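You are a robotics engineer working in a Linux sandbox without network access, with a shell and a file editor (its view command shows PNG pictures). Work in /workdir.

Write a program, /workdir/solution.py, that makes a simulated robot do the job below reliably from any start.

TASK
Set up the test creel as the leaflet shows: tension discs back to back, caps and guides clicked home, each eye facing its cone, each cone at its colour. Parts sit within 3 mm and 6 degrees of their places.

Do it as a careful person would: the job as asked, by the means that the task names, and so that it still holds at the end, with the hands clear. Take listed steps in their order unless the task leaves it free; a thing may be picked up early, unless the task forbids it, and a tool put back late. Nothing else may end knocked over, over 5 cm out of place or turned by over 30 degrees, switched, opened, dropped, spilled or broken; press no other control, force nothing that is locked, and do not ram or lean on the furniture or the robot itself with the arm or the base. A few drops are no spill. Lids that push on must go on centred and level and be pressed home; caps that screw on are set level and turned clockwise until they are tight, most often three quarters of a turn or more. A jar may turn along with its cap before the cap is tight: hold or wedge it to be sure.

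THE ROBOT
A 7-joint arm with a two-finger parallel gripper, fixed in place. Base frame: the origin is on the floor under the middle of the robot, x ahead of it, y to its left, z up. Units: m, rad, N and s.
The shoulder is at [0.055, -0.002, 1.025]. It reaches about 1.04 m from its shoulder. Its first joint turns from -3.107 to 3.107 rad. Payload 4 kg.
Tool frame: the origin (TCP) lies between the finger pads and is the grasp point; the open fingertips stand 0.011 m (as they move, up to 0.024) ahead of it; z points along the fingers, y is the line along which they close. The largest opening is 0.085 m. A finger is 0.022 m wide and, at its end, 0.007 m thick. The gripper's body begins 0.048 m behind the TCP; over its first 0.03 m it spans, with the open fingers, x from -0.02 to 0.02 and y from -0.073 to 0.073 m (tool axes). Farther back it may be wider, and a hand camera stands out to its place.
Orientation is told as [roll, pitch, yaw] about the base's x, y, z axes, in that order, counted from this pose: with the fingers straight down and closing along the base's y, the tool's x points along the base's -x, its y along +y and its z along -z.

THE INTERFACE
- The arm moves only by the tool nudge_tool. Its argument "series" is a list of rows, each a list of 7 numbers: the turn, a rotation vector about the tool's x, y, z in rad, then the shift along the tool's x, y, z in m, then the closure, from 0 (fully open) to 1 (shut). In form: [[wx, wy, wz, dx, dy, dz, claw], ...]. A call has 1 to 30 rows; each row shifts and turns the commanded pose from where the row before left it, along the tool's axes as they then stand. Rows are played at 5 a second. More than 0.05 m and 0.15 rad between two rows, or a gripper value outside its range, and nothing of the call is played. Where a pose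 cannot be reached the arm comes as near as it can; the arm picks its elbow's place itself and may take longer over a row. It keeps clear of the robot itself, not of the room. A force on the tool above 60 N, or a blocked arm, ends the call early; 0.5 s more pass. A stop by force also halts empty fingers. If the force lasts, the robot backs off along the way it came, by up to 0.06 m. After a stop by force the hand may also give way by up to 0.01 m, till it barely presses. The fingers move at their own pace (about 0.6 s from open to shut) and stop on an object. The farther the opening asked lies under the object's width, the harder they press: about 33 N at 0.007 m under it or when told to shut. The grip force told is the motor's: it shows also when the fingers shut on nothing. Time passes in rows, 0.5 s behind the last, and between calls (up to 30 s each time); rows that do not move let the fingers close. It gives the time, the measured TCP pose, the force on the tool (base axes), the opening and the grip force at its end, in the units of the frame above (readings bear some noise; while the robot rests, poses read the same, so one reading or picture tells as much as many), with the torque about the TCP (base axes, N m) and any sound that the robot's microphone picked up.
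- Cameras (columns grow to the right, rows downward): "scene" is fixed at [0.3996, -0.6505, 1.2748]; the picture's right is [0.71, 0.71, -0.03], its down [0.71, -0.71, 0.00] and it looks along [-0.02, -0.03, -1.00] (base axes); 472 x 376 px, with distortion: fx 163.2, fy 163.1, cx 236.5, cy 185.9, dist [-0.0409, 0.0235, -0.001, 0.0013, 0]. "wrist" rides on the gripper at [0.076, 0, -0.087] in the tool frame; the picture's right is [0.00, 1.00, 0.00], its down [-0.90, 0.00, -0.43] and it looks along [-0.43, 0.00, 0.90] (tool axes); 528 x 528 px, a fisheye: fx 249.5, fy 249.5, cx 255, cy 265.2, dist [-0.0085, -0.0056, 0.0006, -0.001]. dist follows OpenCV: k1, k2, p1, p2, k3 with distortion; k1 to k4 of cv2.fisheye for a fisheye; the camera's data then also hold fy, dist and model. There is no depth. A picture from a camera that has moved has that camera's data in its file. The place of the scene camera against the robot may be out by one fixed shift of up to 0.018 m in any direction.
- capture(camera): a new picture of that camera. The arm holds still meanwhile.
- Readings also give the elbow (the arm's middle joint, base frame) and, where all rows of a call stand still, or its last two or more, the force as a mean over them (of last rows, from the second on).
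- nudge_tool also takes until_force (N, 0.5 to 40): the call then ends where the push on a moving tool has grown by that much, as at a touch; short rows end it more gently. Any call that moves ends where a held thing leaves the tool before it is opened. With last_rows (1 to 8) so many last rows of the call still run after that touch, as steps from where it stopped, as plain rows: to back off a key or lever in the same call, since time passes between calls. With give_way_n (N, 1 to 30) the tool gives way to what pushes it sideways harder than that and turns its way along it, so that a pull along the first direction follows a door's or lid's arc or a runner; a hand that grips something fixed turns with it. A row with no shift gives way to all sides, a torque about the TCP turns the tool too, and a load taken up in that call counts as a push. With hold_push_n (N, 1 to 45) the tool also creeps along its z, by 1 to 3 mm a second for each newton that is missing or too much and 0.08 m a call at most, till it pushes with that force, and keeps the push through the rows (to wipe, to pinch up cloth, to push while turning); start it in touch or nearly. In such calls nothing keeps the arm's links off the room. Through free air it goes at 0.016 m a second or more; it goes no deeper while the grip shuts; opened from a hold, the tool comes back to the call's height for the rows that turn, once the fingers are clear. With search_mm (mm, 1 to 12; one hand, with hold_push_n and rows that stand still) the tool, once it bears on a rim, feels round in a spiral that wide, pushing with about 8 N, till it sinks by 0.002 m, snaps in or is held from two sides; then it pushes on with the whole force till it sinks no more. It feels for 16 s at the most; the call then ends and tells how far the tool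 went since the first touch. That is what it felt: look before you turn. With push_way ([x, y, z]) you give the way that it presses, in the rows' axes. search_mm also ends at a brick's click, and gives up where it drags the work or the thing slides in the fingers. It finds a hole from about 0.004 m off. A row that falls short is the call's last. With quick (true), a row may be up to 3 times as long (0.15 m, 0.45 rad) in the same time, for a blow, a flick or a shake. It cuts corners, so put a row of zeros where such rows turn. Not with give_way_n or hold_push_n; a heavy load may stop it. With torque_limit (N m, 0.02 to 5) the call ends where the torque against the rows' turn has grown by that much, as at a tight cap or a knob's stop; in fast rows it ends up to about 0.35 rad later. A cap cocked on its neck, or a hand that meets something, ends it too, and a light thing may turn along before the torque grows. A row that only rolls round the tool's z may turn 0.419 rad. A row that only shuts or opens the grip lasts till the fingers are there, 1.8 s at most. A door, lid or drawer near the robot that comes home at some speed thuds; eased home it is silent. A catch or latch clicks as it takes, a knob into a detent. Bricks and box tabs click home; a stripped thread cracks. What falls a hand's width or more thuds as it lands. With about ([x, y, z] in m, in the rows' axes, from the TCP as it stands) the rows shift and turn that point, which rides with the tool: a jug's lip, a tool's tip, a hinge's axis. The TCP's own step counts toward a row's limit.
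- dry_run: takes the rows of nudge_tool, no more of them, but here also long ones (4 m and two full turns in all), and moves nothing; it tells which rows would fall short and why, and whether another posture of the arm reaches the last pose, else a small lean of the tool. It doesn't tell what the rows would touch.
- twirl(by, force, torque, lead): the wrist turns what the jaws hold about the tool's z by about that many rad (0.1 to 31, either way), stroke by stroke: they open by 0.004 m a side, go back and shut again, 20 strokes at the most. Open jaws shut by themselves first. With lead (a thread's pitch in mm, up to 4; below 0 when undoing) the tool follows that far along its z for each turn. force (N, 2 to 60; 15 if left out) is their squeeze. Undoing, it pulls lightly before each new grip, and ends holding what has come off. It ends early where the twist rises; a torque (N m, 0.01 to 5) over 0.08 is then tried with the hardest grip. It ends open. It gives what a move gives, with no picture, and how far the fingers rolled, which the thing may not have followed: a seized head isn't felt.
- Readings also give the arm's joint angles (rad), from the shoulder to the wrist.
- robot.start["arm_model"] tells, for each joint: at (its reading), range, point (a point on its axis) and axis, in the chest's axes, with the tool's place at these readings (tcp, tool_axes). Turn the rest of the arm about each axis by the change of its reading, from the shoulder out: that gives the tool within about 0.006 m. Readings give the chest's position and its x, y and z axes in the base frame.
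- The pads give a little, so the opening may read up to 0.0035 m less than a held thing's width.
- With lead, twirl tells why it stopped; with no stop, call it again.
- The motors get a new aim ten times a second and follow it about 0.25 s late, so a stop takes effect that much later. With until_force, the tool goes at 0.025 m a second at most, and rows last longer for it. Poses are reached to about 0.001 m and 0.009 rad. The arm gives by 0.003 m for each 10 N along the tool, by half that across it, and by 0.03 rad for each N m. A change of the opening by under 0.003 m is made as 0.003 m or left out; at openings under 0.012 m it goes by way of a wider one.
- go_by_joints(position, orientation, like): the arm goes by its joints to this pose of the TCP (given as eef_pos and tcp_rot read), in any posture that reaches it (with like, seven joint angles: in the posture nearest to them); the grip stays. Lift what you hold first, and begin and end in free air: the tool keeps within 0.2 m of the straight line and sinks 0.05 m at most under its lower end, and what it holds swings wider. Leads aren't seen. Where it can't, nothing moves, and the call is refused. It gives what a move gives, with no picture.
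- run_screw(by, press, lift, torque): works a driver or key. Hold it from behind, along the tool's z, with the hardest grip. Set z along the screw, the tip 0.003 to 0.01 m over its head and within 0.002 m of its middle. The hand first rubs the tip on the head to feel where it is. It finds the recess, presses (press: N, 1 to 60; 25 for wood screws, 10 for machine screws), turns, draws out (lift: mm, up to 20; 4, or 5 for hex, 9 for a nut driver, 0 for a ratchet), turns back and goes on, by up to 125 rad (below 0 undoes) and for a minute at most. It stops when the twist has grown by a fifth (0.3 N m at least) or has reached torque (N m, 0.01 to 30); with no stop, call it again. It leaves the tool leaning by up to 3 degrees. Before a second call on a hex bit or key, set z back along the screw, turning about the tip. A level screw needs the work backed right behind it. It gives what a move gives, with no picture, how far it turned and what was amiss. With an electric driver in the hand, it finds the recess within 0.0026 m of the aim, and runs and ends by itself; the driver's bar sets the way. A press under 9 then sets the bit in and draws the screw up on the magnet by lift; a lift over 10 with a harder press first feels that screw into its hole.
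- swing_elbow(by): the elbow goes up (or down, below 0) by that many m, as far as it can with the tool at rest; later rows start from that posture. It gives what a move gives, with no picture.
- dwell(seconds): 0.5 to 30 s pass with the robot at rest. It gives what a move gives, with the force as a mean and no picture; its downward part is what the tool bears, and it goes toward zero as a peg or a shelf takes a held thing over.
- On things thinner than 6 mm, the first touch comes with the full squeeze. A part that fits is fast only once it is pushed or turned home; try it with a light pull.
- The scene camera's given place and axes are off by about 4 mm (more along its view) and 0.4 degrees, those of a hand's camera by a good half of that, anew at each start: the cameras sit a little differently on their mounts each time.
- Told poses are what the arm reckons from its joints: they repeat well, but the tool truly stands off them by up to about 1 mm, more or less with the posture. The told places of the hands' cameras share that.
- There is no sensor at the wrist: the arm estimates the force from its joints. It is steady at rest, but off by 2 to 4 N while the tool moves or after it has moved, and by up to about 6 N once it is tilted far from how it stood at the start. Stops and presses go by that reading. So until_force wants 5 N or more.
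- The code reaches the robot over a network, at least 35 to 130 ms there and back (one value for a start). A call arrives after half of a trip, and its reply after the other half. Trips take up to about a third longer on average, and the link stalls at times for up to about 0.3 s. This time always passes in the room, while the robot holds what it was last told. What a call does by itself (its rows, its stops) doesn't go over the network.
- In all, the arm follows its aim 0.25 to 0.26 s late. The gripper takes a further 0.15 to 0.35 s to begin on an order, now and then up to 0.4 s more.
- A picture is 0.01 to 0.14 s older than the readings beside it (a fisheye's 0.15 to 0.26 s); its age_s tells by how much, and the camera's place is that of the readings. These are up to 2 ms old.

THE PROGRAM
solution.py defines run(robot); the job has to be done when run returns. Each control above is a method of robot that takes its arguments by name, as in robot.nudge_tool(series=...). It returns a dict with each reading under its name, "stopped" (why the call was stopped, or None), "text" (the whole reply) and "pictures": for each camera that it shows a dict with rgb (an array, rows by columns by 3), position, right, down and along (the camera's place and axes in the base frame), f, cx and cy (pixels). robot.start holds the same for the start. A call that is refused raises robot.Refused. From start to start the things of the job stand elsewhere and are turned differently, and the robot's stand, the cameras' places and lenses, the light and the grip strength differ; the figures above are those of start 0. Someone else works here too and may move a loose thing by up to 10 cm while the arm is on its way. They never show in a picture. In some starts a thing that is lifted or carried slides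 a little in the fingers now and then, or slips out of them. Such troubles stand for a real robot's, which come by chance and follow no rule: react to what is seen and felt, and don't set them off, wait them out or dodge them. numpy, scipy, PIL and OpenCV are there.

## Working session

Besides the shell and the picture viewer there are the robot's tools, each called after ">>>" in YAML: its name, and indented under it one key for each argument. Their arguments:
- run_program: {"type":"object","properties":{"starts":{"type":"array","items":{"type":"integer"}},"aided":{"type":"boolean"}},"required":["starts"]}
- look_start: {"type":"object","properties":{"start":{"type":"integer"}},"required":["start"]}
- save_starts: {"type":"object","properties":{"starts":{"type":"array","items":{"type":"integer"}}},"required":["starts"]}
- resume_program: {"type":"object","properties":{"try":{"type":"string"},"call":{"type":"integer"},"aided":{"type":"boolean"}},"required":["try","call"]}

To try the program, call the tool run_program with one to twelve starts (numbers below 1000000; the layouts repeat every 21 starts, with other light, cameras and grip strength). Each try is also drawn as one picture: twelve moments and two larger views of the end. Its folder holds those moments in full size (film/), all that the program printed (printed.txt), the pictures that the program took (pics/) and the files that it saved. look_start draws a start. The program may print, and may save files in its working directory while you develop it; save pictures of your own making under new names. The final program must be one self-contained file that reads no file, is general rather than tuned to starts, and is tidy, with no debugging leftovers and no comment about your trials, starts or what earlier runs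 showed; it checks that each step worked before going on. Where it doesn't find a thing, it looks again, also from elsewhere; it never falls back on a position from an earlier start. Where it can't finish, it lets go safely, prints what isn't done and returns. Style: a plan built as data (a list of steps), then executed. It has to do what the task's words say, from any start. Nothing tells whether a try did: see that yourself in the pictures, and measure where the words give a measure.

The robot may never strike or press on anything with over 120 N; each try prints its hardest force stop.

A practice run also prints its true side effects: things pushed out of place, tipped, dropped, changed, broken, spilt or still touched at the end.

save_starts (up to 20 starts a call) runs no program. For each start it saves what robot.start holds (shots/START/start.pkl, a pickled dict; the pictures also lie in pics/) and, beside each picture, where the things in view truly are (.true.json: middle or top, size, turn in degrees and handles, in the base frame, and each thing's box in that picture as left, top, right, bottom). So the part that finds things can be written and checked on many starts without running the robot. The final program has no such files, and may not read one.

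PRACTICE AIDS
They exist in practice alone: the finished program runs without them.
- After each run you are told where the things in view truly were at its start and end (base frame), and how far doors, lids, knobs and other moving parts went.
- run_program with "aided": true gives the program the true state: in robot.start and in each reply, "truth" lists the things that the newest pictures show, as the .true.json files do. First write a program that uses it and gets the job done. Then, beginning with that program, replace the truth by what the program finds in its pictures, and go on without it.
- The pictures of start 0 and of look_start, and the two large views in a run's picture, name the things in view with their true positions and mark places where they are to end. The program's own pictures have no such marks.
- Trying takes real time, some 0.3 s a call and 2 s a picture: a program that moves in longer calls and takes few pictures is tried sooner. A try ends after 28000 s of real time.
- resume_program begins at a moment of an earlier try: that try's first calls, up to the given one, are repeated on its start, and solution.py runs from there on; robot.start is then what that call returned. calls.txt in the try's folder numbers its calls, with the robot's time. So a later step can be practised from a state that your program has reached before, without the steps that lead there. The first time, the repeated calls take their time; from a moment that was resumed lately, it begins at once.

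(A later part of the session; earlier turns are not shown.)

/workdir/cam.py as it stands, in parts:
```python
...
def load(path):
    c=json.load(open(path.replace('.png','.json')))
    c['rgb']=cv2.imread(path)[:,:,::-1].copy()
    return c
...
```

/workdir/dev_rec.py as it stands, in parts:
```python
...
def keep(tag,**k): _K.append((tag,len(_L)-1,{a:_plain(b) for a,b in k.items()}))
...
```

>>> run_program:
  starts: [1,2,3,4,5,6,7,10]
  aided: true

```text
start 1: the program ran to its end; ended at 687 s after 394 calls; force stops 0; side effects: none; picture: runs/011_start1/film.png
truly, at the start (base frame, m): tension disc middle [0.585, -0.035, 0.744], turned -127.0 degrees; tension disc middle [0.663, -0.274, 0.744], turned -8.0 degrees; tension weight middle [0.732, -0.231, 0.748], turned -156.0 degrees; pink sample cone middle [0.347, -0.765, 0.792], turned -153.0 degrees; tension disc middle [0.653, -0.143, 0.744], turned -139.0 degrees; tension disc middle [0.58, -0.16, 0.744], turned -161.0 degrees; tension weight middle [0.548, -0.077, 0.748], turned -124.0 degrees; teal sample cone middle [0.106, -0.757, 0.792], turned 137.0 degrees; tension disc middle [0.472, -0.154, 0.744], turned -124.0 degrees; tension disc middle [0.41, -0.265, 0.744], turned -164.0 degrees; tension weight middle [0.297, -0.424, 0.748], turned 25.0 degrees; yellow sample cone middle [0.398, -0.693, 0.792], turned 124.0 degrees; post cap middle [0.098, -0.526, 0.748], turned -84.0 degrees; eye guide middle [0.258, -0.597, 0.774], turned -136.0 degrees; post cap middle [0.176, -0.503, 0.748], turned 126.0 degrees; eye guide middle [0.215, -0.639, 0.774], turned -136.0 degrees
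truly, at the end (base frame, m): tension disc middle [0.363, -0.504, 0.767], turned 178.0 degrees; tension disc middle [0.363, -0.504, 0.776], turned -51.0 degrees; tension weight middle [0.433, -0.433, 0.781], turned 167.0 degrees; pink sample cone middle [0.556, -0.415, 0.806], turned -133.0 degrees; tension disc middle [0.505, -0.362, 0.767], turned -163.0 degrees; tension disc middle [0.433, -0.433, 0.776], turned 166.0 degrees; tension weight middle [0.505, -0.362, 0.781], turned -149.0 degrees; teal sample cone middle [0.486, -0.486, 0.806], turned 174.0 degrees; tension disc middle [0.505, -0.362, 0.776], turned -166.0 degrees; tension weight middle [0.363, -0.505, 0.781], turned 14.0 degrees; yellow sample cone middle [0.416, -0.556, 0.806], turned -167.0 degrees; post cap middle [0.433, -0.433, 0.811], turned -47.0 degrees; eye guide middle [0.392, -0.392, 0.78], turned -135.0 degrees; post cap middle [0.504, -0.363, 0.811], turned 164.0 degrees; eye guide middle [0.216, -0.639, 0.774], turned -135.0 degrees; post cap middle [0.363, -0.504, 0.811], turned -168.0 degrees
FAILED right guide no eye guide is to be had
yellow cone: the part slipped out of the fingers; looking for it
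real 1161 cpu 86

start 2: the program ran to its end; ended at 695 s after 394 calls; force stops 0; side effects: none; picture: runs/011_start2/film.png
truly, at the start (base frame, m): tension disc middle [0.566, -0.052, 0.744], turned -115.0 degrees; tension disc middle [0.741, -0.172, 0.744], turned -103.0 degrees; tension weight middle [0.458, -0.067, 0.748], turned -157.0 degrees; pink sample cone middle [0.248, -0.695, 0.792], turned 80.0 degrees; tension disc middle [0.534, -0.111, 0.744], turned -134.0 degrees; tension disc middle [0.613, -0.156, 0.744], turned -122.0 degrees; tension weight middle [0.516, -0.028, 0.748], turned -3.0 degrees; teal sample cone middle [0.264, -0.835, 0.792], turned 146.0 degrees; tension disc middle [0.471, -0.139, 0.744], turned -100.0 degrees; tension disc middle [0.425, -0.21, 0.744], turned 60.0 degrees; tension weight middle [0.367, -0.169, 0.748], turned 119.0 degrees; yellow sample cone middle [0.277, -0.596, 0.792], turned 130.0 degrees; post cap middle [0.178, -0.391, 0.748], turned 153.0 degrees; eye guide middle [0.209, -0.568, 0.774], turned -154.0 degrees; post cap middle [0.113, -0.415, 0.748], turned 105.0 degrees; eye guide middle [0.155, -0.594, 0.774], turned -154.0 degrees
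truly, at the end (base frame, m): tension disc middle [0.47, -0.327, 0.767], turned -147.0 degrees; tension disc middle [0.327, -0.469, 0.776], turned -150.0 degrees; tension weight middle [0.327, -0.469, 0.781], turned 155.0 degrees; pink sample cone middle [0.522, -0.379, 0.806], turned 105.0 degrees; tension disc middle [0.327, -0.469, 0.767], turned 179.0 degrees; tension disc middle [0.469, -0.327, 0.776], turned -143.0 degrees; tension weight middle [0.399, -0.398, 0.781], turned -50.0 degrees; teal sample cone middle [0.451, -0.45, 0.806], turned 172.0 degrees; tension disc middle [0.399, -0.398, 0.767], turned -131.0 degrees; tension disc middle [0.399, -0.398, 0.776], turned 51.0 degrees; tension weight middle [0.469, -0.327, 0.781], turned 103.0 degrees; yellow sample cone middle [0.38, -0.521, 0.806], turned 142.0 degrees; post cap middle [0.398, -0.398, 0.811], turned 177.0 degrees; eye guide middle [0.428, -0.286, 0.78], turned -135.0 degrees; post cap middle [0.327, -0.469, 0.811], turned 127.0 degrees; eye guide middle [0.286, -0.428, 0.78], turned -135.0 degrees
real 1173 cpu 103

start 3: the program ran to its end; ended at 760 s after 433 calls; force stops 0; side effects: none; picture: runs/011_start3/film.png
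truly, at the start (base frame, m): tension disc middle [0.696, 0.028, 0.744], turned -158.0 degrees; tension disc middle [0.752, -0.163, 0.744], turned -99.0 degrees; tension weight middle [0.713, -0.273, 0.748], turned 168.0 degrees; pink sample cone middle [0.421, -0.573, 0.792], turned -114.0 degrees; tension disc middle [0.743, -0.02, 0.744], turned -159.0 degrees; tension disc middle [0.629, -0.086, 0.744], turned -147.0 degrees; tension weight middle [0.779, -0.259, 0.748], turned -138.0 degrees; teal sample cone middle [0.357, -0.729, 0.792], turned 89.0 degrees; tension disc middle [0.526, -0.096, 0.744], turned -145.0 degrees; tension disc middle [0.658, -0.202, 0.744], turned -2.0 degrees; tension weight middle [0.39, -0.188, 0.748], turned 47.0 degrees; yellow sample cone middle [0.521, -0.483, 0.792], turned 164.0 degrees; post cap middle [0.335, -0.218, 0.748], turned -142.0 degrees; eye guide middle [0.265, -0.386, 0.774], turned -122.0 degrees; post cap middle [0.23, -0.32, 0.748], turned -71.0 degrees; eye guide middle [0.233, -0.437, 0.774], turned -122.0 degrees
truly, at the end (base frame, m): tension disc middle [0.505, -0.292, 0.767], turned 166.0 degrees; tension disc middle [0.434, -0.363, 0.776], turned -102.0 degrees; tension weight middle [0.505, -0.292, 0.781], turned 155.0 degrees; pink sample cone middle [0.627, -0.273, 0.806], turned -62.0 degrees; tension disc middle [0.575, -0.221, 0.767], turned -170.0 degrees; tension disc middle [0.575, -0.221, 0.776], turned -153.0 degrees; tension weight middle [0.434, -0.362, 0.781], turned -146.0 degrees; teal sample cone middle [0.557, -0.344, 0.806], turned 112.0 degrees; tension disc middle [0.505, -0.292, 0.776], turned -77.0 degrees; tension weight middle [0.574, -0.221, 0.781], turned 48.0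 degrees; yellow sample cone middle [0.487, -0.415, 0.806], turned 166.0 degrees; post cap middle [0.504, -0.292, 0.811], turned -138.0 degrees; eye guide middle [0.534, -0.18, 0.78], turned -135.0 degrees; post cap middle [0.575, -0.221, 0.811], turned -32.0 degrees; eye guide middle [0.463, -0.251, 0.78], turned -134.0 degrees; post cap middle [0.433, -0.363, 0.811], turned 1.0 degrees
right upper disc: the tension disc is no longer where it was; looking for it
right upper disc: the disc lies the other way up
right upper disc: the fingers met something on their way down; looking for it
right upper disc: the disc lies the other way up
real 1224 cpu 109

start 4: the program ran to its end; ended at 913 s after 481 calls; force stops 0; side effects: none; picture: runs/011_start4/film.png
truly, at the start (base frame, m): tension disc middle [0.676, 0.036, 0.744], turned -157.0 degrees; tension disc middle [0.815, -0.102, 0.744], turned -27.0 degrees; tension weight middle [0.671, -0.294, 0.748], turned -130.0 degrees; pink sample cone middle [0.46, -0.682, 0.792], turned -105.0 degrees; tension disc middle [0.662, -0.038, 0.744], turned -162.0 degrees; tension disc middle [0.737, -0.215, 0.744], turned 83.0 degrees; tension weight middle [0.634, -0.244, 0.748], turned 156.0 degrees; teal sample cone middle [0.304, -0.692, 0.792], turned -27.0 degrees; tension disc middle [0.701, -0.13, 0.744], turned -170.0 degrees; tension disc middle [0.56, -0.105, 0.744], turned 134.0 degrees; tension weight middle [0.589, -0.031, 0.748], turned 75.0 degrees; yellow sample cone middle [0.407, -0.59, 0.792], turned 90.0 degrees; post cap middle [0.299, -0.441, 0.748], turned 169.0 degrees; eye guide middle [0.306, -0.526, 0.774], turned -136.0 degrees; post cap middle [0.218, -0.397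, 0.748], turned -23.0 degrees; eye guide middle [0.262, -0.568, 0.774], turned -136.0 degrees
truly, at the end (base frame, m): tension disc middle [0.504, -0.363, 0.767], turned 174.0 degrees; tension disc middle [0.504, -0.363, 0.776], turned -58.0 degrees; tension weight middle [0.671, -0.294, 0.748], turned -130.0 degrees; pink sample cone middle [0.627, -0.345, 0.806], turned -96.0 degrees; tension disc middle [0.433, -0.434, 0.767], turned 163.0 degrees; tension disc middle [0.575, -0.293, 0.776], turned 72.0 degrees; tension weight middle [0.504, -0.363, 0.781], turned 69.0 degrees; teal sample cone middle [0.556, -0.416, 0.806], turned -7.0 degrees; tension disc middle [0.575, -0.292, 0.767], turned 171.0 degrees; tension weight middle [0.576, -0.292, 0.781], turned 41.0 degrees; yellow sample cone middle [0.486, -0.486, 0.806], turned 100.0 degrees; post cap middle [0.575, -0.292, 0.811], turned -159.0 degrees; eye guide middle [0.463, -0.322, 0.78], turned -134.0 degrees; eye guide middle [0.534, -0.251, 0.78], turned -135.0 degrees; post cap middle [0.433, -0.434, 0.811], turned -107.0 degrees; eye guide middle [0.392, -0.393, 0.78], turned -135.0 degrees
left upper disc: the part slipped out of the fingers; looking for it
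right lower disc: the part slipped out of the fingers; looking for it
middle upper disc: the tension disc is no longer where it was; looking for it
FAILED right upper disc no tension disc is to be had
FAILED right weight no tension weight is to be had
real 1589 cpu 165

start 5: the program ran to its end; ended at 699 s after 393 calls; force stops 0; side effects: none; picture: runs/011_start5/film.png
truly, at the start (base frame, m): tension disc middle [0.698, -0.17, 0.744], turned -102.0 degrees; tension disc middle [0.727, -0.079, 0.744], turned 90.0 degrees; tension weight middle [0.569, -0.058, 0.748], turned 159.0 degrees; pink sample cone middle [0.289, -0.66, 0.792], turned -146.0 degrees; tension disc middle [0.529, -0.09, 0.744], turned -149.0 degrees; tension disc middle [0.649, -0.067, 0.744], turned 166.0 degrees; tension weight middle [0.601, -0.014, 0.748], turned -157.0 degrees; teal sample cone middle [0.493, -0.791, 0.792], turned 41.0 degrees; tension disc middle [0.572, -0.138, 0.744], turned -161.0 degrees; tension disc middle [0.616, -0.203, 0.744], turned 153.0 degrees; tension weight middle [0.71, -0.294, 0.748], turned 52.0 degrees; yellow sample cone middle [0.468, -0.689, 0.792], turned 140.0 degrees; post cap middle [0.294, -0.353, 0.748], turned 174.0 degrees; eye guide middle [0.325, -0.523, 0.774], turned -135.0 degrees; post cap middle [0.344, -0.598, 0.748], turned -157.0 degrees; eye guide middle [0.283, -0.566, 0.774], turned -135.0 degrees
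truly, at the end (base frame, m): tension disc middle [0.575, -0.292, 0.767], turned -117.0 degrees; tension disc middle [0.575, -0.292, 0.776], turned 72.0 degrees; tension weight middle [0.575, -0.293, 0.781], turned 136.0 degrees; pink sample cone middle [0.627, -0.344, 0.806], turned -126.0 degrees; tension disc middle [0.504, -0.363, 0.767], turned -178.0 degrees; tension disc middle [0.505, -0.363, 0.776], turned 133.0 degrees; tension weight middle [0.504, -0.362, 0.781], turned 169.0 degrees; teal sample cone middle [0.557, -0.415, 0.806], turned 54.0 degrees; tension disc middle [0.433, -0.434, 0.767], turned 166.0 degrees; tension disc middle [0.433, -0.433, 0.776], turned 84.0 degrees; tension weight middle [0.433, -0.433, 0.781], turned 50.0 degrees; yellow sample cone middle [0.487, -0.485, 0.806], turned 141.0 degrees; post cap middle [0.504, -0.363, 0.811], turned -169.0 degrees; eye guide middle [0.463, -0.322, 0.78], turned -135.0 degrees; post cap middle [0.433, -0.434, 0.811], turned -122.0 degrees; eye guide middle [0.534, -0.251, 0.78], turned -136.0 degrees
real 1161 cpu 85

start 6: the program did not end by itself; ended at 81 s after 62 calls; force stops 0; side effects: none; picture: runs/011_start6/film.png
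truly, at the start (base frame, m): tension disc middle [0.686, 0.031, 0.744], turned -100.0 degrees; tension disc middle [0.752, -0.03, 0.744], turned 57.0 degrees; tension weight middle [0.758, -0.339, 0.748], turned 155.0 degrees; pink sample cone middle [0.457, -0.626, 0.792], turned -121.0 degrees; tension disc middle [0.692, -0.175, 0.744], turned -160.0 degrees; tension disc middle [0.809, -0.136, 0.744], turned -101.0 degrees; tension weight middle [0.541, -0.169, 0.748], turned 31.0 degrees; teal sample cone middle [0.334, -0.603, 0.792], turned -177.0 degrees; tension disc middle [0.69, -0.079, 0.744], turned -158.0 degrees; tension disc middle [0.585, -0.108, 0.744], turned 179.0 degrees; tension weight middle [0.602, -0.012, 0.748], turned 46.0 degrees; yellow sample cone middle [0.418, -0.548, 0.792], turned 137.0 degrees; post cap middle [0.366, -0.29, 0.748], turned -156.0 degrees; eye guide middle [0.368, -0.454, 0.774], turned -135.0 degrees; post cap middle [0.203, -0.48, 0.748], turned -78.0 degrees; eye guide middle [0.325, -0.496, 0.774], turned -135.0 degrees
truly, at the end (base frame, m): tension disc middle [0.686, 0.031, 0.744], turned -100.0 degrees; tension disc middle [0.752, -0.03, 0.744], turned 57.0 degrees; tension weight middle [0.758, -0.339, 0.748], turned 155.0 degrees; pink sample cone middle [0.457, -0.626, 0.792], turned -121.0 degrees; tension disc middle [0.692, -0.175, 0.744], turned -160.0 degrees; tension disc middle [0.809, -0.136, 0.744], turned -101.0 degrees; tension weight middle [0.541, -0.169, 0.748], turned 31.0 degrees; teal sample cone middle [0.334, -0.603, 0.792], turned -177.0 degrees; tension disc middle [0.69, -0.079, 0.744], turned -158.0 degrees; tension disc middle [0.585, -0.108, 0.744], turned 179.0 degrees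; tension weight middle [0.602, -0.012, 0.748], turned 46.0 degrees; yellow sample cone middle [0.418, -0.548, 0.792], turned 137.0 degrees; post cap middle [0.366, -0.29, 0.748], turned -156.0 degrees; eye guide middle [0.368, -0.454, 0.774], turned -135.0 degrees; post cap middle [0.203, -0.48, 0.748], turned -78.0 degrees; eye guide middle [0.325, -0.496, 0.774], turned -135.0 degrees

start 7: the program ran to its end; ended at 742 s after 422 calls; force stops 0; side effects: none; picture: runs/011_start7/film.png
truly, at the start (base frame, m): tension disc middle [0.399, 0.343, 0.744], turned -87.0 degrees; tension disc middle [0.679, 0.393, 0.744], turned -175.0 degrees; tension weight middle [0.4, 0.451, 0.748], turned -112.0 degrees; pink sample cone middle [0.74, -0.19, 0.792], turned -2.0 degrees; tension disc middle [0.535, 0.335, 0.744], turned -90.0 degrees; tension disc middle [0.585, 0.389, 0.744], turned 167.0 degrees; tension weight middle [0.712, 0.306, 0.748], turned 33.0 degrees; teal sample cone middle [0.657, -0.255, 0.792], turned -110.0 degrees; tension disc middle [0.404, 0.246, 0.744], turned -68.0 degrees; tension disc middle [0.656, 0.336, 0.744], turned -89.0 degrees; tension weight middle [0.716, 0.183, 0.748], turned 13.0 degrees; yellow sample cone middle [0.737, -0.078, 0.792], turned -99.0 degrees; post cap middle [0.387, -0.057, 0.748], turned -154.0 degrees; eye guide middle [0.534, -0.165, 0.774], turned -70.0 degrees; post cap middle [0.455, -0.152, 0.748], turned -153.0 degrees; eye guide middle [0.554, -0.221, 0.774], turned -70.0 degrees
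truly, at the end (base frame, m): tension disc middle [0.564, 0.0, 0.776], turned 152.0 degrees; tension weight middle [0.564, 0.2, 0.781], turned -145.0 degrees; pink sample cone middle [0.636, 0.2, 0.806], turned 53.0 degrees; tension disc middle [0.535, 0.337, 0.744], turned -89.0 degrees; tension disc middle [0.563, 0.201, 0.776], turned 162.0 degrees; tension weight middle [0.564, 0.0, 0.781], turned 4.0 degrees; teal sample cone middle [0.637, 0.101, 0.806], turned -87.0 degrees; tension disc middle [0.563, 0.2, 0.767], turned -72.0 degrees; tension disc middle [0.564, 0.1, 0.774], turned -110.0 degrees; tension weight middle [0.564, 0.1, 0.78], turned -12.0 degrees; yellow sample cone middle [0.637, 0.001, 0.806], turned -93.0 degrees; post cap middle [0.563, 0.1, 0.811], turned -133.0 degrees; eye guide middle [0.505, 0.2, 0.78], turned -90.0 degrees; eye guide middle [0.505, 0.1, 0.78], turned -90.0 degrees; post cap middle [0.563, 0.0, 0.811], turned 34.0 degrees; eye guide middle [0.574, -0.278, 0.774], turned -70.0 degrees
left lower disc: the tension disc is no longer where it was; looking for it
middle lower disc: stopped in row 4: the held thing left the tool; the commanded pose is now the measured one
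FAILED middle lower disc stopped in row 4: the held thing left the tool; the commanded pose is now the measured one
right lower disc: the part slipped out of the fingers; looking for it
middle upper disc: the tension disc is no longer where it was; looking for it
middle upper disc: the tension disc is no longer where it was; looking for it
right guide: the eye guide is no longer where it was; looking for it
FAILED right guide no eye guide is to be had
real 1220 cpu 128

start 10: the program did not end by itself; ended at 78 s after 62 calls; force stops 0; side effects: none; picture: runs/011_start10/film.png
truly, at the start (base frame, m): tension disc middle [0.579, -0.067, 0.744], turned -164.0 degrees; tension disc middle [0.674, -0.1, 0.744], turned -125.0 degrees; tension weight middle [0.593, -0.432, 0.748], turned -160.0 degrees; pink sample cone middle [0.279, -0.709, 0.792], turned -138.0 degrees; tension disc middle [0.521, -0.118, 0.744], turned -143.0 degrees; tension disc middle [0.609, -0.259, 0.744], turned 100.0 degrees; tension weight middle [0.478, -0.073, 0.748], turned -12.0 degrees; teal sample cone middle [0.223, -0.782, 0.792], turned -22.0 degrees; tension disc middle [0.373, -0.204, 0.744], turned -102.0 degrees; tension disc middle [0.484, -0.236, 0.744], turned 11.0 degrees; tension weight middle [0.534, -0.29, 0.748], turned -72.0 degrees; yellow sample cone middle [0.444, -0.583, 0.792], turned -5.0 degrees; post cap middle [0.269, -0.344, 0.748], turned 23.0 degrees; eye guide middle [0.175, -0.496, 0.774], turned -105.0 degrees; post cap middle [0.063, -0.475, 0.748], turned -20.0 degrees; eye guide middle [0.16, -0.554, 0.774], turned -105.0 degrees
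truly, at the end (base frame, m): tension disc middle [0.579, -0.067, 0.744], turned -164.0 degrees; tension disc middle [0.674, -0.1, 0.744], turned -125.0 degrees; tension weight middle [0.593, -0.432, 0.748], turned -160.0 degrees; pink sample cone middle [0.279, -0.709, 0.792], turned -138.0 degrees; tension disc middle [0.521, -0.118, 0.744], turned -143.0 degrees; tension disc middle [0.609, -0.259, 0.744], turned 100.0 degrees; tension weight middle [0.478, -0.073, 0.748], turned -12.0 degrees; teal sample cone middle [0.223, -0.782, 0.792], turned -22.0 degrees; tension disc middle [0.373, -0.204, 0.744], turned -102.0 degrees; tension disc middle [0.484, -0.236, 0.744], turned 11.0 degrees; tension weight middle [0.534, -0.29, 0.748], turned -72.0 degrees; yellow sample cone middle [0.444, -0.583, 0.792], turned -5.0 degrees; post cap middle [0.269, -0.344, 0.748], turned 23.0 degrees; eye guide middle [0.175, -0.496, 0.774], turned -105.0 degrees; post cap middle [0.063, -0.475, 0.748], turned -20.0 degrees; eye guide middle [0.16, -0.554, 0.774], turned -105.0 degrees
```

```bash
cd /workdir && for s in 6 10; do ls runs/011_start$s; cat runs/011_start$s/printed.txt; tail -2 runs/011_start$s/calls.txt | cut -c1-200; done; dmesg 2>/dev/null | tail -3; free -m; cat /sys/fs/cgroup/memory.events 2>/dev/null; cat /sys/fs/cgroup/memory.max; cat runs/011_start7/notes.txt | grep -v '^[0-9]* \(thread\|down\|grip\|press\)' | cut -c1-230 | head -70
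```

```text
calls.txt
film
film.png
pics
printed.txt
solution.py
61 81.1 s nudge_tool
62 81.2 s capture
calls.txt
film
film.png
pics
printed.txt
solution.py
61 78.4 s nudge_tool
62 78.4 s capture
               total        used        free      shared  buff/cache   available
Mem:            3984         294        3760          13         107        3690
Swap:              0           0           0
62 board [575.7 99.9 753.4] 90.05 [0.2 0.2 -3.5 2.4 -3.9 7.4] 0.99
62 == left lower disc
64 seen [399.4 342.4 742.5] 0.79 [-0.3 3.5 0.0] 0.00 [0.00 0.00 -0.01] cost 0.05 tilt -0.00 -0.00 twist 0.00 0.17 w 34.00
64 LOST the tension disc is no longer where it was [399.4 342.4 742.5]
73 found tension disc [[[404.6 245.3 743.6] 180 0.77] [[451.0 265.3 743.2] 180 0.74] [[451.2 265.2 743.1] 177 0.73] [[535.4 334.4 743.2] 180 0.62]]
75 seen [404.6 245.2 743.3] 0.77 [0.0 0.2 -0.0] 0.60 [0.30 0.60 1.32] cost 0.05 tilt -0.00 -0.00 twist 0.00 0.17 w 34.00
82 in hand 0.39 0.56 [-7.5 0.0 9.0] 1 33.60
88 seated [0.3 -0.1 -0.0] -0.00 0.35 elbow 1.33 t 129.50
88 == left upper disc
90 seen [585.5 388.6 742.9] 0.69 [-0.2 -0.4 -0.0] 0.57 [0.57 0.37 0.25] cost 0.05 tilt -0.00 -0.00 twist 0.00 0.17 w 34.00
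97 in hand 0.34 0.36 [-8.0 -0.0 10.5] 1 33.60
103 seated [0.7 -0.9 -0.0] -0.00 0.29 elbow 1.33 t 155.80
103 == middle lower disc
105 seen [535.6 334.5 742.6] 0.72 [-0.3 0.0 -0.0] 0.64 [0.30 0.64 1.25] cost 0.01 tilt -0.00 -0.00 twist 0.00 0.00 w 34.00
113 TROUBLE stopped in row 4: the held thing left the tool; the commanded pose is now the measured one
116 == right lower disc
118 seen [451.0 265.3 743.2] 0.74 [0.0 0.2 -0.0] 0.63 [0.33 0.63 1.20] cost 0.23 tilt -0.00 -0.00 twist -0.70 0.00 w 34.00
125 LOST the part slipped out of the fingers [561.4 8.6 859.6]
134 found tension disc [[[604.3 66.7 758.0] 173 0.54] [[590.2 9.3 775.9] 103 0.52] [[663.4 -29.0 761.9] 58 0.35] [[491.2 -42.5 754.5] 152 0.22]]
136 seen [604.3 66.7 758.0] 0.54 [1.2 0.0 -0.0] 0.54 [0.29 0.54 0.66] cost 4.82 tilt 0.30 0.40 twist 1.40 0.00 w 34.00
144 in hand 0.62 0.74 [-4.5 -0.0 7.0] 1 33.60
150 seated [-0.9 -1.8 0.0] 0.00 0.42 elbow 1.40 t 245.10
150 == middle upper disc
153 seen [590.2 9.3 775.9] 0.52 [5.1 2.3 -0.0] 0.05  cost 23.58 tilt -0.72 1.09 twist 3.11 -0.54 w 34.00
153 LOST the tension disc is no longer where it was [590.2 9.3 775.9]
162 found tension disc [[[663.7 198.9 764.5] 64 0.56] [[592.3 89.1 770.8] 58 0.43] [[663.6 96.0 765.4] 64 0.37] [[452.2 -148.8 743.9] 0 0.17]]
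173 seen [664.9 198.6 762.7] 0.56 [3.4 -4.6 0.0] 0.02  cost 9.20 tilt -0.08 1.05 twist -0.32 -0.54 w 34.00
173 LOST the tension disc is no longer where it was [664.9 198.6 762.7]
182 found tension disc [[[535.0 336.5 743.1] 180 0.72] [[535.1 336.5 743.2] 177 0.72] [[679.7 393.1 743.1] 0 0.67] [[656.2 336.2 742.2] 0 0.55]]
184 seen [656.5 336.5 741.2] 0.66 [-0.9 -0.9 0.0] 0.57 [0.57 0.34 0.34] cost 0.16 tilt -0.00 -0.00 twist 0.00 0.00 w 34.00
192 in hand 0.36 0.48 [-6.5 -0.0 9.5] 1 33.60
198 seated [0.6 -0.7 -0.0] 0.00 0.29 elbow 1.35 t 350.10
198 == right upper disc
200 seen [680.1 393.5 743.6] 0.61 [0.2 0.0 -0.0] 0.52 [0.52 0.45 0.16] cost 0.98 tilt 0.16 0.16 twist 0.00 0.00 w 34.00
209 in hand 0.43 0.48 [0.5 0.0 -0.0] 1 33.60
215 seated [-0.2 0.0 -0.0] 0.00 0.25 elbow 1.37 t 381.20
215 == left weight
217 seen [400.3 449.7 747.9] 0.57 [-0.0 -0.0 -0.0] 0.75  cost 0.23 tilt -0.00 -0.00 twist 0.00 0.00 w 22.00
224 in hand 0.33 0.41 [-7.0 -0.0 9.5] -1 22.00
232 seated [0.4 -1.0 0.0] -0.00 0.48 elbow 1.33 t 412.30
232 == middle weight
234 seen [716.2 182.6 747.5] 0.66 [-0.4 -0.3 -0.0] 0.79  cost 0.56 tilt -0.00 -0.00 twist 0.35 0.00 w 22.00
242 in hand 0.33 0.43 [-6.0 0.0 7.5] -1 22.00
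248 seated [-0.3 -1.3 0.0] 0.00 0.48 elbow 1.35 t 439.10
248 == right weight
250 seen [712.2 305.7 747.7] 0.69 [0.1 -0.3 -0.0] 0.72  cost 1.18 tilt 0.16 0.16 twist 0.00 0.00 w 22.00
259 in hand 0.27 0.36 [-4.0 0.0 7.5] 1 21.70
265 seated [-0.3 -1.1 0.0] 0.00 0.46 elbow 1.37 t 468.00
265 == left cap
267 seen [455.9 -151.3 746.8] 0.73 [-0.8 0.1 -0.0] 0.75  cost 0.00 tilt -0.00 -0.00 twist 0.00 0.00 w 18.00
275 in hand 0.30 0.41 [-6.0 0.0 7.5] 0 18.10
285 seated [-0.3 -0.3 -0.0] -0.00 0.63 elbow 1.33 t 499.90
285 == middle cap
287 seen [387.2 -57.1 747.2] 0.68 [-0.2 0.0 -0.0] 0.78  cost 0.00 tilt -0.00 -0.00 twist 0.00 0.00 w 18.00
294 in hand 0.37 0.38 [-5.5 0.0 7.5] 0 17.70
302 seated [-0.1 -0.1 -0.0] 0.00 0.67 elbow 1.35 t 528.20
302 == right cap
304 seen [456.2 -339.4 746.9] 0.54 [-0.1 0.1 -0.0] 0.65  cost 0.16 tilt -0.00 -0.00 twist -0.52 0.00 w 18.00
313 in hand 0.32 0.33 [5.5 -0.0 -7.5] 0 17.70
323 seated [0.0 -0.2 -0.0] 0.00 0.67 elbow 1.36 t 562.70
323 == left guide
325 seen [534.7 -164.7 772.8] 0.55 [-0.2 -0.3 -0.0] 0.74  cost 1.42 tilt -0.00 -0.00 twist 0.67 -0.43 w 22.00
332 in hand 0.47 0.52 [-0.0 -0.0 -2.0] 0 22.00
340 seated [-0.3 0.2 -0.0] 0.24 0.64 elbow 1.36 t 592.50
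340 == middle guide
342 seen [555.0 -221.0 772.7] 0.53 [-0.6 -0.5 -0.0] 0.74  cost 1.68 tilt -0.00 -0.00 twist 0.75 -0.23 w 22.00
350 in hand 0.53 0.54 [6.5 0.0 -10.0] 0 22.00
358 seated [-0.1 0.1 -0.0] -0.71 0.63 elbow 1.37 t 623.90
358 == right guide
360 seen [455.8 -441.5 773.3] 0.33 [-4.5 -2.3 0.0] 0.00  cost 3.21 tilt 0.24 0.24 twist -0.74 -0.01 w 22.00cat: /sys/fs/cgroup/memory.max: No such file or directory
```

```bash
cd /workdir && for s in 1 3 4; do echo "--- $s"; grep -B2 -A3 'LOST\|TROUBLE\|SEARCH' runs/011_start$s/notes.txt | grep -v '^[0-9]* \(thread\|down\|grip\|press\)' | cut -c1-210; done; tail -4 runs/011_start7/notes.txt | cut -c1-200;  grep -A3 '== right guide' runs/011_start7/notes.txt | cut -c1-220
```

```text
--- 1
321 seen [399.0 -691.8 793.0] 0.60 [-0.1 -1.0 -0.0] 0.50  cost 1.97 tilt 0.32 0.32 twist -0.18 0.00 w 35.50
329 LOST the part slipped out of the fingers [413.0 -557.8 929.6]
338 found yellow cone [[[411.7 -595.5 808.8] 9 0.40] [[423.3 -571.1 807.5] 30 0.29]]
340 seen [411.7 -595.5 808.8] 0.40 [-1.2 -2.7 -0.0] 0.40  cost 0.78 tilt 0.16 -0.01 twist -0.80 0.00 w 35.50
349 in hand 0.26 0.33 [-3.0 -0.0 -10.0] -1 35.60
354 SEARCH time_s: 613.2
eef_pos: [0.4194, -0.5628, 0.8389]
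tcp_rot: [0.023, 0.009, 2.136]
ft_force: [-2.3, 0.7, 3.0]
--- 3
141 == right upper disc
143 seen [752.7 -162.5 743.2] 0.60 [2.3 -0.2 0.0] 0.00 [0.00 0.02 -0.07] cost 1.67 tilt 0.08 0.08 twist 0.52 0.00 w 34.00
143 LOST the tension disc is no longer where it was [752.7 -162.5 743.2]
152 found tension disc [[[806.2 -200.1 737.5] 173 0.63] [[806.0 -200.2 743.7] 0 0.59] [[827.0 -330.3 760.2] 97 0.53] [[652.7 -227.2 764.9] 97 0.42]]
154 seen [806.2 -200.1 737.5] 0.63 [1.1 -0.6 0.0] 0.37 [0.37 0.47 0.08] cost 39.76 tilt 0.92 -0.77 twist 0.00 1.53 w 34.00
154 TROUBLE the disc lies the other way up
157 seen [807.3 -200.7 737.5] 0.63 [-3.5 2.2 -0.0] 0.59 [0.59 0.64 0.53] cost 2.11 tilt 0.32 0.32 twist -0.53 0.00 w 34.00
162 LOST the fingers met something on their way down [803.8 -198.5 737.5]
171 found tension disc [[[805.1 -200.4 739.7] 172 0.74] [[618.1 -257.0 766.0] 61 0.59] [[805.2 -200.4 744.6] 0 0.58] [[640.4 -301.8 768.2] 77 0.55]]
173 seen [805.1 -200.4 739.7] 0.74 [1.6 -0.3 0.0] 0.40 [0.40 0.40 0.07] cost 37.79 tilt 0.86 -0.69 twist 0.00 1.54 w 34.00
173 TROUBLE the disc lies the other way up
176 seen [806.7 -200.7 739.7] 0.74 [-2.5 2.2 -0.0] 0.61 [0.61 0.70 0.39] cost 2.09 tilt 0.32 0.32 twist -0.53 0.00 w 34.00
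183 in hand 0.36 0.41 [6.0 -0.0 -7.0] 0 33.60
188 SEARCH time_s: 336.2
eef_pos: [0.4287, -0.3586, 0.7964]
tcp_rot: [-0.005, 0.346, 2.379]
ft_force: [0.4, -0.8, 3.2]
--- 4
85 HEARD thud
86 LOST the part slipped out of the fingers [566.7 -186.6 861.0]
95 found tension disc [[[545.8 -129.3 743.7] 176 0.76] [[545.7 -129.2 743.5] 180 0.75] [[662.7 -38.9 743.3] 180 0.73] [[636.2 -248.6 743.3] 180 0.30]]
97 seen [737.5 -216.5 743.9] 0.72 [-0.5 -0.0 -0.0] 0.55 [0.55 0.37 0.13] cost 0.51 tilt 0.08 0.08 twist 0.00 0.00 w 34.00
--
140 HEARD thud, thud
140 LOST the part slipped out of the fingers [499.7 -253.6 862.0]
149 found tension disc [[[345.0 -193.6 757.3] 60 0.50] [[322.5 -215.3 754.1] 91 0.46] [[363.6 -179.2 759.8] 103 0.32] [[496.9 -257.1 768.2] 79 0.25]]
158 gone tension disc [345.0 -193.6 757.3] 0.50 0.00
158 found tension disc [[[553.3 -210.1 763.3] 60 0.49] [[356.2 -404.6 772.1] 51 0.47] [[551.3 -212.0 754.5] 43 0.26] [[499.1 -254.5 767.1] 82 0.14]]
--
178 == middle upper disc
180 seen [553.3 -210.1 763.3] 0.49 [4.1 3.3 0.0] 0.12  cost 6.53 tilt -0.08 0.98 twist 1.18 0.00 w 34.00
180 LOST the tension disc is no longer where it was [553.3 -210.1 763.3]
189 found tension disc [[[550.4 -210.6 753.6] 177 0.26] [[579.5 -412.1 771.5] 121 0.21] [[584.1 -31.0 743.6] 0 0.17] [[634.8 -246.2 744.3] 0 0.15]]
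242 found tension disc [[[816.5 -103.6 743.5] 0 0.64] [[589.2 -31.5 746.6] 180 0.37] [[666.5 -343.5 765.5] 62 0.32] [[125.3 -740.7 742.3] 160 0.25]]
253 seen [816.5 -103.6 743.5] 0.64 [-0.9 -0.1 0.0] 0.50 [0.50 0.54 0.05] cost 1.44 tilt 0.24 0.24 twist 0.00 0.00 w 34.00
--
318 in hand 0.37 0.43 [-7.5 -0.0 11.0] 0 18.00
321 SEARCH time_s: 619.7
eef_pos: [0.5727, -0.2914, 0.8303]
tcp_rot: [-0.003, 0.019, 2.635]
ft_force: [-1.4, -0.2, 0.4]
416 in hand 0.56 0.58 [-3.5 -0.0 7.0] 0 35.20
418 thread 0.37 -0.83 [-0.5 -0.6 0.3]
419 down 0.37 [-0.6 -1.5 2.0]
422 seated [-0.4 0.4 0.0] 0.00 0.61 elbow 1.33 t 741.30
358 == right guide
360 seen [455.8 -441.5 773.3] 0.33 [-4.5 -2.3 0.0] 0.00  cost 3.21 tilt 0.24 0.24 twist -0.74 -0.01 w 22.00
360 LOST the eye guide is no longer where it was [455.8 -441.5 773.3]
369 found eye guide [[[571.2 -280.7 773.2] 0 0.30] [[290.3 -323.9 750.2] 77 0.27] [[444.7 -518.2 749.1] 84 0.25] [[433.8 -460.6 772.9] 0 0.24]]
```

```bash
cd /workdir && cat > t9.py <<'E'
import pickle,glob,sys,numpy as np
np.set_printoptions(precision=3,suppress=True)
for f in sorted(sum([glob.glob(a+'/log.pkl') for a in sys.argv[1:]],[])):
    log=pickle.load(open(f,'rb')); t0=None;n=0
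    for i,(nm,kw,r) in enumerate(log):
        if nm=='nudge_tool' and len(kw['series'])==1 and kw['series'][0][6]==1 and not any(kw['series'][0][:6]): t0=r['time_s']; p0=np.array(r['eef_pos']); n+=1
        if r.get('stopped') and 'left the tool' in r['stopped']:
            print(f[5:-8],'call',i,'grip#',n,'dt %.1f'%(r['time_s']-t0),'t',r['time_s'],'moved',np.array(r['eef_pos'])-p0,r['stopped'][:18],len(kw['series']),r['width'],r.get('heard'))
E
python3 t9.py runs/01[01]_*
```

```text
010_start8 call 155 grip# 6 dt 1.8 t 241.6 moved [ 0.001 -0.     0.024] stopped in row 1:  23 0.0 None
010_start9 call 202 grip# 8 dt 3.3 t 305.8 moved [-0.037 -0.032  0.137] stopped in row 8:  20 0.0 thud
011_start1 call 328 grip# 16 dt 4.7 t 552.6 moved [0.015 0.131 0.095] stopped in row 12: 15 0.0 None
011_start4 call 85 grip# 2 dt 4.9 t 129.1 moved [ 0.007 -0.08   0.098] stopped in row 10: 20 0.0 thud
011_start4 call 139 grip# 5 dt 5.0 t 239.7 moved [-0.044 -0.124  0.098] stopped in row 11: 24 0.0 None
011_start7 call 113 grip# 3 dt 2.9 t 171.0 moved [-0.     0.001  0.076] stopped in row 4:  21 0.0112 None
011_start7 call 124 grip# 4 dt 5.5 t 189.7 moved [ 0.11  -0.257  0.096] stopped in row 17: 23 0.0 None
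```

```bash
cd /workdir && cat > t10.py <<'E'
import pickle,glob,sys,numpy as np
np.set_printoptions(precision=3,suppress=True)
def things(r):
    t=r.get('truth',[]); return t['things'] if isinstance(t,dict) else t
for f in sys.argv[1:]:
    log=pickle.load(open(f+'/log.pkl','rb')); seen=[]
    K=pickle.load(open(f+'/keep.pkl','rb')); p,R=K[0][2]['board']
    pins=np.array([[x,y,0] for x in (-.1,0,.1) for y in (.07,.012,-.062)])@R.T+p
    print(f)
    for i,(nm,kw,r) in enumerate(log):
        for t in things(r):
            c=np.array(t['centre'])
            if not any(n==t['name'] and np.linalg.norm(c-q)<.003 for n,q in seen):
                seen.append((t['name'],c))
                if i>62 and np.linalg.norm((pins-c)[:,:2],axis=1).min()>.004: print('  ',i,t['name'],c,'board',((c-p)@R),{k:v for k,v in t.items() if k in('size',)})
E
python3 t10.py runs/011_start[1-57]; python3 -c "
import pickle
log=pickle.load(open('/workdir/runs/011_start4/log.pkl','rb'))
for i in range(137,150): print(i,log[i][0],log[i][2].get('time_s'),log[i][2].get('heard'),len(log[i][2].get('truth',[])))
print(log[143][2]['truth'][:1])"
```

```text
runs/011_start1
   71 tension disc [ 0.654 -0.143  0.765] board [0.36  0.062 0.01 ] {'size': [0.034, 0.034, 0.009]}
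   105 tension disc [ 0.472 -0.154  0.765] board [0.223 0.183 0.01 ] {'size': [0.034, 0.034, 0.009]}
   120 tension disc [ 0.585 -0.034  0.765] board [0.388 0.188 0.01 ] {'size': [0.034, 0.034, 0.009]}
   140 tension disc [ 0.58  -0.159  0.765] board [0.296 0.103 0.01 ] {'size': [0.034, 0.034, 0.009]}
   157 tension disc [ 0.663 -0.274  0.765] board [ 0.273 -0.037  0.01 ] {'size': [0.034, 0.034, 0.009]}
   174 tension weight [ 0.548 -0.078  0.769] board [0.331 0.183 0.014] {'size': [0.022, 0.021, 0.017]}
   189 tension weight [ 0.732 -0.23   0.768] board [ 0.353 -0.055  0.013] {'size': [0.022, 0.021, 0.017]}
   204 tension weight [ 0.297 -0.424  0.768] board [-0.092  0.115  0.013] {'size': [0.022, 0.021, 0.017]}
   221 post cap [ 0.176 -0.503  0.768] board [-0.233  0.145  0.013] {'size': [0.018, 0.018, 0.016]}
   238 post cap [ 0.098 -0.525  0.768] board [-0.304  0.185  0.013] {'size': [0.018, 0.018, 0.016]}
   305 eye guide [ 0.259 -0.597  0.794] board [-0.241  0.02   0.039] {'size': [0.022, 0.018, 0.048]}
   327 yellow sample cone [ 0.399 -0.693  0.812] board [-0.21  -0.147  0.057] {'size': [0.05, 0.048, 0.104]}
   328 yellow sample cone [ 0.412 -0.591  0.806] board [-0.128 -0.084  0.051] {'size': [0.05, 0.048, 0.104]}
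   347 yellow sample cone [ 0.413 -0.591  0.827] board [-0.128 -0.085  0.072] {'size': [0.05, 0.048, 0.104]}
   348 yellow sample cone [ 0.411 -0.549  0.877] board [-0.099 -0.054  0.122] {'size': [0.05, 0.048, 0.104]}
   350 yellow sample cone [ 0.41  -0.548  0.873] board [-0.099 -0.052  0.118] {'size': [0.05, 0.048, 0.104]}
   353 yellow sample cone [ 0.411 -0.548  0.87 ] board [-0.099 -0.053  0.115] {'size': [0.05, 0.048, 0.104]}
   365 teal sample cone [ 0.106 -0.757  0.813] board [-0.462  0.015  0.058] {'size': [0.05, 0.048, 0.104]}
   384 pink sample cone [ 0.346 -0.765  0.813] board [-0.298 -0.16   0.058] {'size': [0.05, 0.048, 0.104]}
runs/011_start2
   70 tension disc [ 0.566 -0.051  0.765] board [0.366 0.139 0.012] {'size': [0.034, 0.034, 0.009]}
   86 tension disc [ 0.613 -0.155  0.764] board [0.325 0.032 0.011] {'size': [0.034, 0.034, 0.009]}
   186 tension weight [ 0.516 -0.028  0.769] board [0.346 0.191 0.016] {'size': [0.022, 0.021, 0.017]}
   203 tension weight [ 0.458 -0.067  0.769] board [0.278 0.204 0.016] {'size': [0.022, 0.021, 0.017]}
   220 post cap [ 0.03  -0.552  0.768] board [-0.368  0.164  0.015] {'size': [0.018, 0.018, 0.016]}
   239 post cap [ 0.178 -0.392  0.768] board [-0.15   0.172  0.015] {'size': [0.018, 0.018, 0.016]}
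   264 post cap [ 0.112 -0.415  0.769] board [-0.213  0.203  0.016] {'size': [0.018, 0.018, 0.016]}
   289 eye guide [ 0.208 -0.567  0.794] board [-0.252  0.027  0.041] {'size': [0.022, 0.018, 0.048]}
   308 guide block [ 0.155 -0.594  0.751] board [-0.309  0.046 -0.002] {'size': [0.17, 0.04, 0.022]}
   309 eye guide [ 0.1   -0.621  0.794] board [-0.367  0.065  0.041] {'size': [0.022, 0.018, 0.048]}
   330 eye guide [ 0.154 -0.594  0.794] board [-0.31   0.046  0.041] {'size': [0.022, 0.018, 0.048]}
   350 yellow sample cone [ 0.276 -0.597  0.812] board [-0.225 -0.042  0.059] {'size': [0.05, 0.048, 0.104]}
   361 small test pot [ 0.081 -0.845  0.78 ] board [-0.539 -0.08   0.027] {'size': [0.046, 0.046, 0.08]}
   366 teal sample cone [ 0.264 -0.835  0.811] board [-0.402 -0.202  0.058] {'size': [0.05, 0.048, 0.104]}
   385 pink sample cone [ 0.247 -0.695  0.812] board [-0.315 -0.091  0.059] {'size': [0.05, 0.048, 0.104]}
runs/011_start3
   69 tension disc [ 0.743 -0.02   0.764] board [0.361 0.035 0.01 ] {'size': [0.034, 0.034, 0.009]}
   87 tension disc [ 0.629 -0.086  0.764] board [0.233 0.069 0.01 ] {'size': [0.034, 0.034, 0.009]}
   102 tension disc [0.695 0.027 0.765] board [0.36  0.102 0.011] {'size': [0.034, 0.034, 0.009]}
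   142 tension disc [ 0.806 -0.201  0.744] board [ 0.277 -0.138 -0.01 ] {'size': [0.034, 0.034, 0.009]}
   181 tension disc [ 0.806 -0.2    0.763] board [ 0.278 -0.137  0.009] {'size': [0.034, 0.034, 0.009]}
   201 tension weight [ 0.39  -0.189  0.768] board [-0.008  0.165  0.014] {'size': [0.022, 0.021, 0.017]}
   218 tension weight [ 0.714 -0.273  0.769] board [ 0.161 -0.124  0.015] {'size': [0.022, 0.021, 0.017]}
   235 tension weight [ 0.778 -0.258  0.768] board [ 0.217 -0.158  0.014] {'size': [0.022, 0.021, 0.017]}
   254 post cap [ 0.229 -0.32   0.768] board [-0.215  0.186  0.014] {'size': [0.018, 0.018, 0.016]}
   281 post cap [ 0.334 -0.218  0.768] board [-0.068  0.184  0.014] {'size': [0.018, 0.018, 0.016]}
   328 eye guide [ 0.264 -0.386  0.794] board [-0.237  0.115  0.04 ] {'size': [0.022, 0.018, 0.048]}
   350 eye guide [ 0.232 -0.438  0.795] board [-0.296  0.101  0.041] {'size': [0.022, 0.018, 0.048]}
   390 yellow sample cone [ 0.521 -0.482  0.812] board [-0.123 -0.135  0.058] {'size': [0.05, 0.048, 0.104]}
   407 teal sample cone [ 0.357 -0.729  0.813] board [-0.414 -0.193  0.059] {'size': [0.05, 0.048, 0.104]}
   424 pink sample cone [ 0.42  -0.574  0.812] board [-0.26  -0.128  0.058] {'size': [0.05, 0.048, 0.104]}
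runs/011_start4
   69 tension disc [ 0.7   -0.13   0.765] board [0.303 0.039 0.011] {'size': [0.034, 0.034, 0.009]}
   84 tension disc [ 0.56  -0.105  0.765] board [0.222 0.156 0.011] {'size': [0.034, 0.034, 0.009]}
   85 tension disc [ 0.545 -0.128  0.744] board [ 0.195  0.15  -0.01 ] {'size': [0.034, 0.034, 0.009]}
   103 tension disc [ 0.736 -0.216  0.765] board [ 0.268 -0.047  0.011] {'size': [0.034, 0.034, 0.009]}
   120 tension disc [0.676 0.035 0.765] board [0.403 0.173 0.011] {'size': [0.034, 0.034, 0.009]}
   121 tension disc [ 0.433 -0.306  0.93 ] board [-0.01   0.104  0.176] {'size': [0.034, 0.034, 0.009]}
   138 tension disc [ 0.545 -0.129  0.765] board [0.195 0.15  0.011] {'size': [0.034, 0.034, 0.009]}
   139 tension disc [ 0.393 -0.087  0.361] board [ 0.117  0.287 -0.393] {'size': [0.034, 0.034, 0.009]}
   140 tension disc [0.199 0.094 0.05 ] board [ 0.107  0.552 -0.704] {'size': [0.034, 0.034, 0.009]}
   168 tension disc [ 0.662 -0.038  0.765] board [0.342 0.131 0.011] {'size': [0.034, 0.034, 0.009]}
   258 tension disc [ 0.815 -0.104  0.764] board [ 0.403 -0.023  0.01 ] {'size': [0.034, 0.034, 0.009]}
   316 post cap [ 0.299 -0.441  0.768] board [-0.2    0.103  0.014] {'size': [0.018, 0.018, 0.016]}
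   335 post cap [ 0.217 -0.396  0.768] board [-0.226  0.193  0.014] {'size': [0.018, 0.018, 0.016]}
   379 eye guide [ 0.262 -0.568  0.794] board [-0.316  0.039  0.04 ] {'size': [0.022, 0.018, 0.048]}
   399 eye guide [ 0.306 -0.527  0.794] board [-0.256  0.037  0.04 ] {'size': [0.022, 0.018, 0.048]}
   436 yellow sample cone [ 0.407 -0.59   0.812] board [-0.229 -0.079  0.058] {'size': [0.05, 0.048, 0.104]}
   454 teal sample cone [ 0.304 -0.692  0.811] board [-0.374 -0.078  0.057] {'size': [0.05, 0.048, 0.104]}
   471 pink sample cone [ 0.46  -0.682  0.812] board [-0.256 -0.182  0.058] {'size': [0.05, 0.048, 0.104]}
runs/011_start5
   71 tension disc [ 0.698 -0.171  0.765] board [0.271 0.01  0.011] {'size': [0.034, 0.034, 0.009]}
   86 tension disc [ 0.727 -0.078  0.765] board [0.357 0.055 0.011] {'size': [0.034, 0.034, 0.009]}
   101 tension disc [ 0.529 -0.09   0.765] board [0.209 0.187 0.011] {'size': [0.034, 0.034, 0.009]}
   116 tension disc [ 0.572 -0.138  0.764] board [0.205 0.123 0.01 ] {'size': [0.034, 0.034, 0.009]}
   133 tension disc [ 0.649 -0.067  0.765] board [0.31  0.118 0.011] {'size': [0.034, 0.034, 0.009]}
   150 tension disc [ 0.616 -0.203  0.765] board [0.191 0.046 0.011] {'size': [0.034, 0.034, 0.009]}
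   167 tension weight [ 0.569 -0.058  0.769] board [0.26  0.181 0.015] {'size': [0.022, 0.021, 0.017]}
   185 tension weight [ 0.601 -0.014  0.769] board [0.314 0.19  0.015] {'size': [0.022, 0.021, 0.017]}
   202 tension weight [ 0.711 -0.294  0.769] board [ 0.193 -0.086  0.015] {'size': [0.022, 0.021, 0.017]}
   236 post cap [ 0.295 -0.352  0.768] board [-0.142  0.168  0.014] {'size': [0.018, 0.018, 0.016]}
   263 post cap [ 0.345 -0.598  0.769] board [-0.28  -0.042  0.015] {'size': [0.018, 0.018, 0.016]}
   288 eye guide [ 0.283 -0.566  0.794] board [-0.302  0.025  0.04 ] {'size': [0.022, 0.018, 0.048]}
   309 eye guide [ 0.325 -0.524  0.794] board [-0.242  0.025  0.04 ] {'size': [0.022, 0.018, 0.048]}
   352 yellow sample cone [ 0.467 -0.689  0.813] board [-0.259 -0.192  0.059] {'size': [0.05, 0.048, 0.104]}
   367 teal sample cone [ 0.493 -0.791  0.812] board [-0.312 -0.283  0.058] {'size': [0.05, 0.048, 0.104]}
   368 teal sample cone [ 0.537 -0.4    0.928] board [-0.005 -0.038  0.174] {'size': [0.05, 0.048, 0.104]}
   385 pink sample cone [ 0.288 -0.66   0.813] board [-0.365 -0.045  0.059] {'size': [0.05, 0.048, 0.104]}
runs/011_start7
   63 tension disc [0.45  0.266 0.744] board [ 0.166  0.126 -0.009] {'size': [0.034, 0.034, 0.009]}
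   80 tension disc [0.404 0.246 0.765] board [0.146 0.172 0.012] {'size': [0.034, 0.034, 0.009]}
   95 tension disc [0.584 0.389 0.765] board [ 0.289 -0.009  0.012] {'size': [0.034, 0.034, 0.009]}
   112 tension disc [0.535 0.335 0.764] board [0.235 0.04  0.011] {'size': [0.034, 0.034, 0.009]}
   123 tension disc [0.45  0.266 0.765] board [0.166 0.126 0.012] {'size': [0.034, 0.034, 0.009]}
   124 tension disc [0.602 0.066 0.759] board [-0.034 -0.026  0.006] {'size': [0.034, 0.034, 0.009]}
   140 tension disc [0.605 0.067 0.759] board [-0.033 -0.029  0.006] {'size': [0.034, 0.034, 0.009]}
   142 tension disc [0.605 0.067 0.779] board [-0.033 -0.029  0.026] {'size': [0.034, 0.034, 0.009]}
   190 tension disc [0.656 0.336 0.763] board [ 0.236 -0.081  0.01 ] {'size': [0.034, 0.034, 0.009]}
   207 tension disc [0.679 0.394 0.764] board [ 0.294 -0.104  0.011] {'size': [0.034, 0.034, 0.009]}
   222 tension weight [0.4   0.45  0.768] board [0.35  0.175 0.015] {'size': [0.022, 0.021, 0.017]}
   240 tension weight [0.716 0.183 0.769] board [ 0.083 -0.14   0.016] {'size': [0.022, 0.021, 0.017]}
   257 tension weight [0.712 0.306 0.769] board [ 0.206 -0.137  0.016] {'size': [0.022, 0.021, 0.017]}
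   273 post cap [ 0.455 -0.152  0.769] board [-0.252  0.121  0.016] {'size': [0.018, 0.018, 0.016]}
   292 post cap [ 0.387 -0.057  0.768] board [-0.157  0.189  0.015] {'size': [0.018, 0.018, 0.016]}
   311 post cap [ 0.456 -0.34   0.769] board [-0.44   0.12   0.016] {'size': [0.018, 0.018, 0.016]}
   330 eye guide [ 0.534 -0.165  0.795] board [-0.265  0.042  0.042] {'size': [0.022, 0.018, 0.048]}
   348 eye guide [ 0.554 -0.222  0.795] board [-0.322  0.022  0.042] {'size': [0.022, 0.018, 0.048]}
   380 yellow sample cone [ 0.737 -0.079  0.812] board [-0.179 -0.161  0.059] {'size': [0.05, 0.048, 0.104]}
   397 teal sample cone [ 0.657 -0.255  0.813] board [-0.355 -0.081  0.06 ] {'size': [0.05, 0.048, 0.104]}
   414 pink sample cone [ 0.741 -0.19   0.813] board [-0.29  -0.165  0.06 ] {'size': [0.05, 0.048, 0.104]}
137 capture None None 16
138 nudge_tool 236.5 None 16
139 nudge_tool 239.7 None 16
140 dwell 243.6 thud, thud 16
141 nudge_tool 245.7 None 16
142 nudge_tool 248.1 None 16
143 capture None None 16
144 nudge_tool 251.1 None 16
145 capture None None 16
146 nudge_tool 254.2 None 16
147 capture None None 16
148 nudge_tool 257.3 None 16
149 capture None None 16
[{'name': 'tension disc', 'centre': [0.504, -0.363, 0.767], 'size': [0.034, 0.034, 0.009], 'yaw': 174.0, 'tilt': 180, 'foot_top_z': [0.762, 0.771]}]
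```

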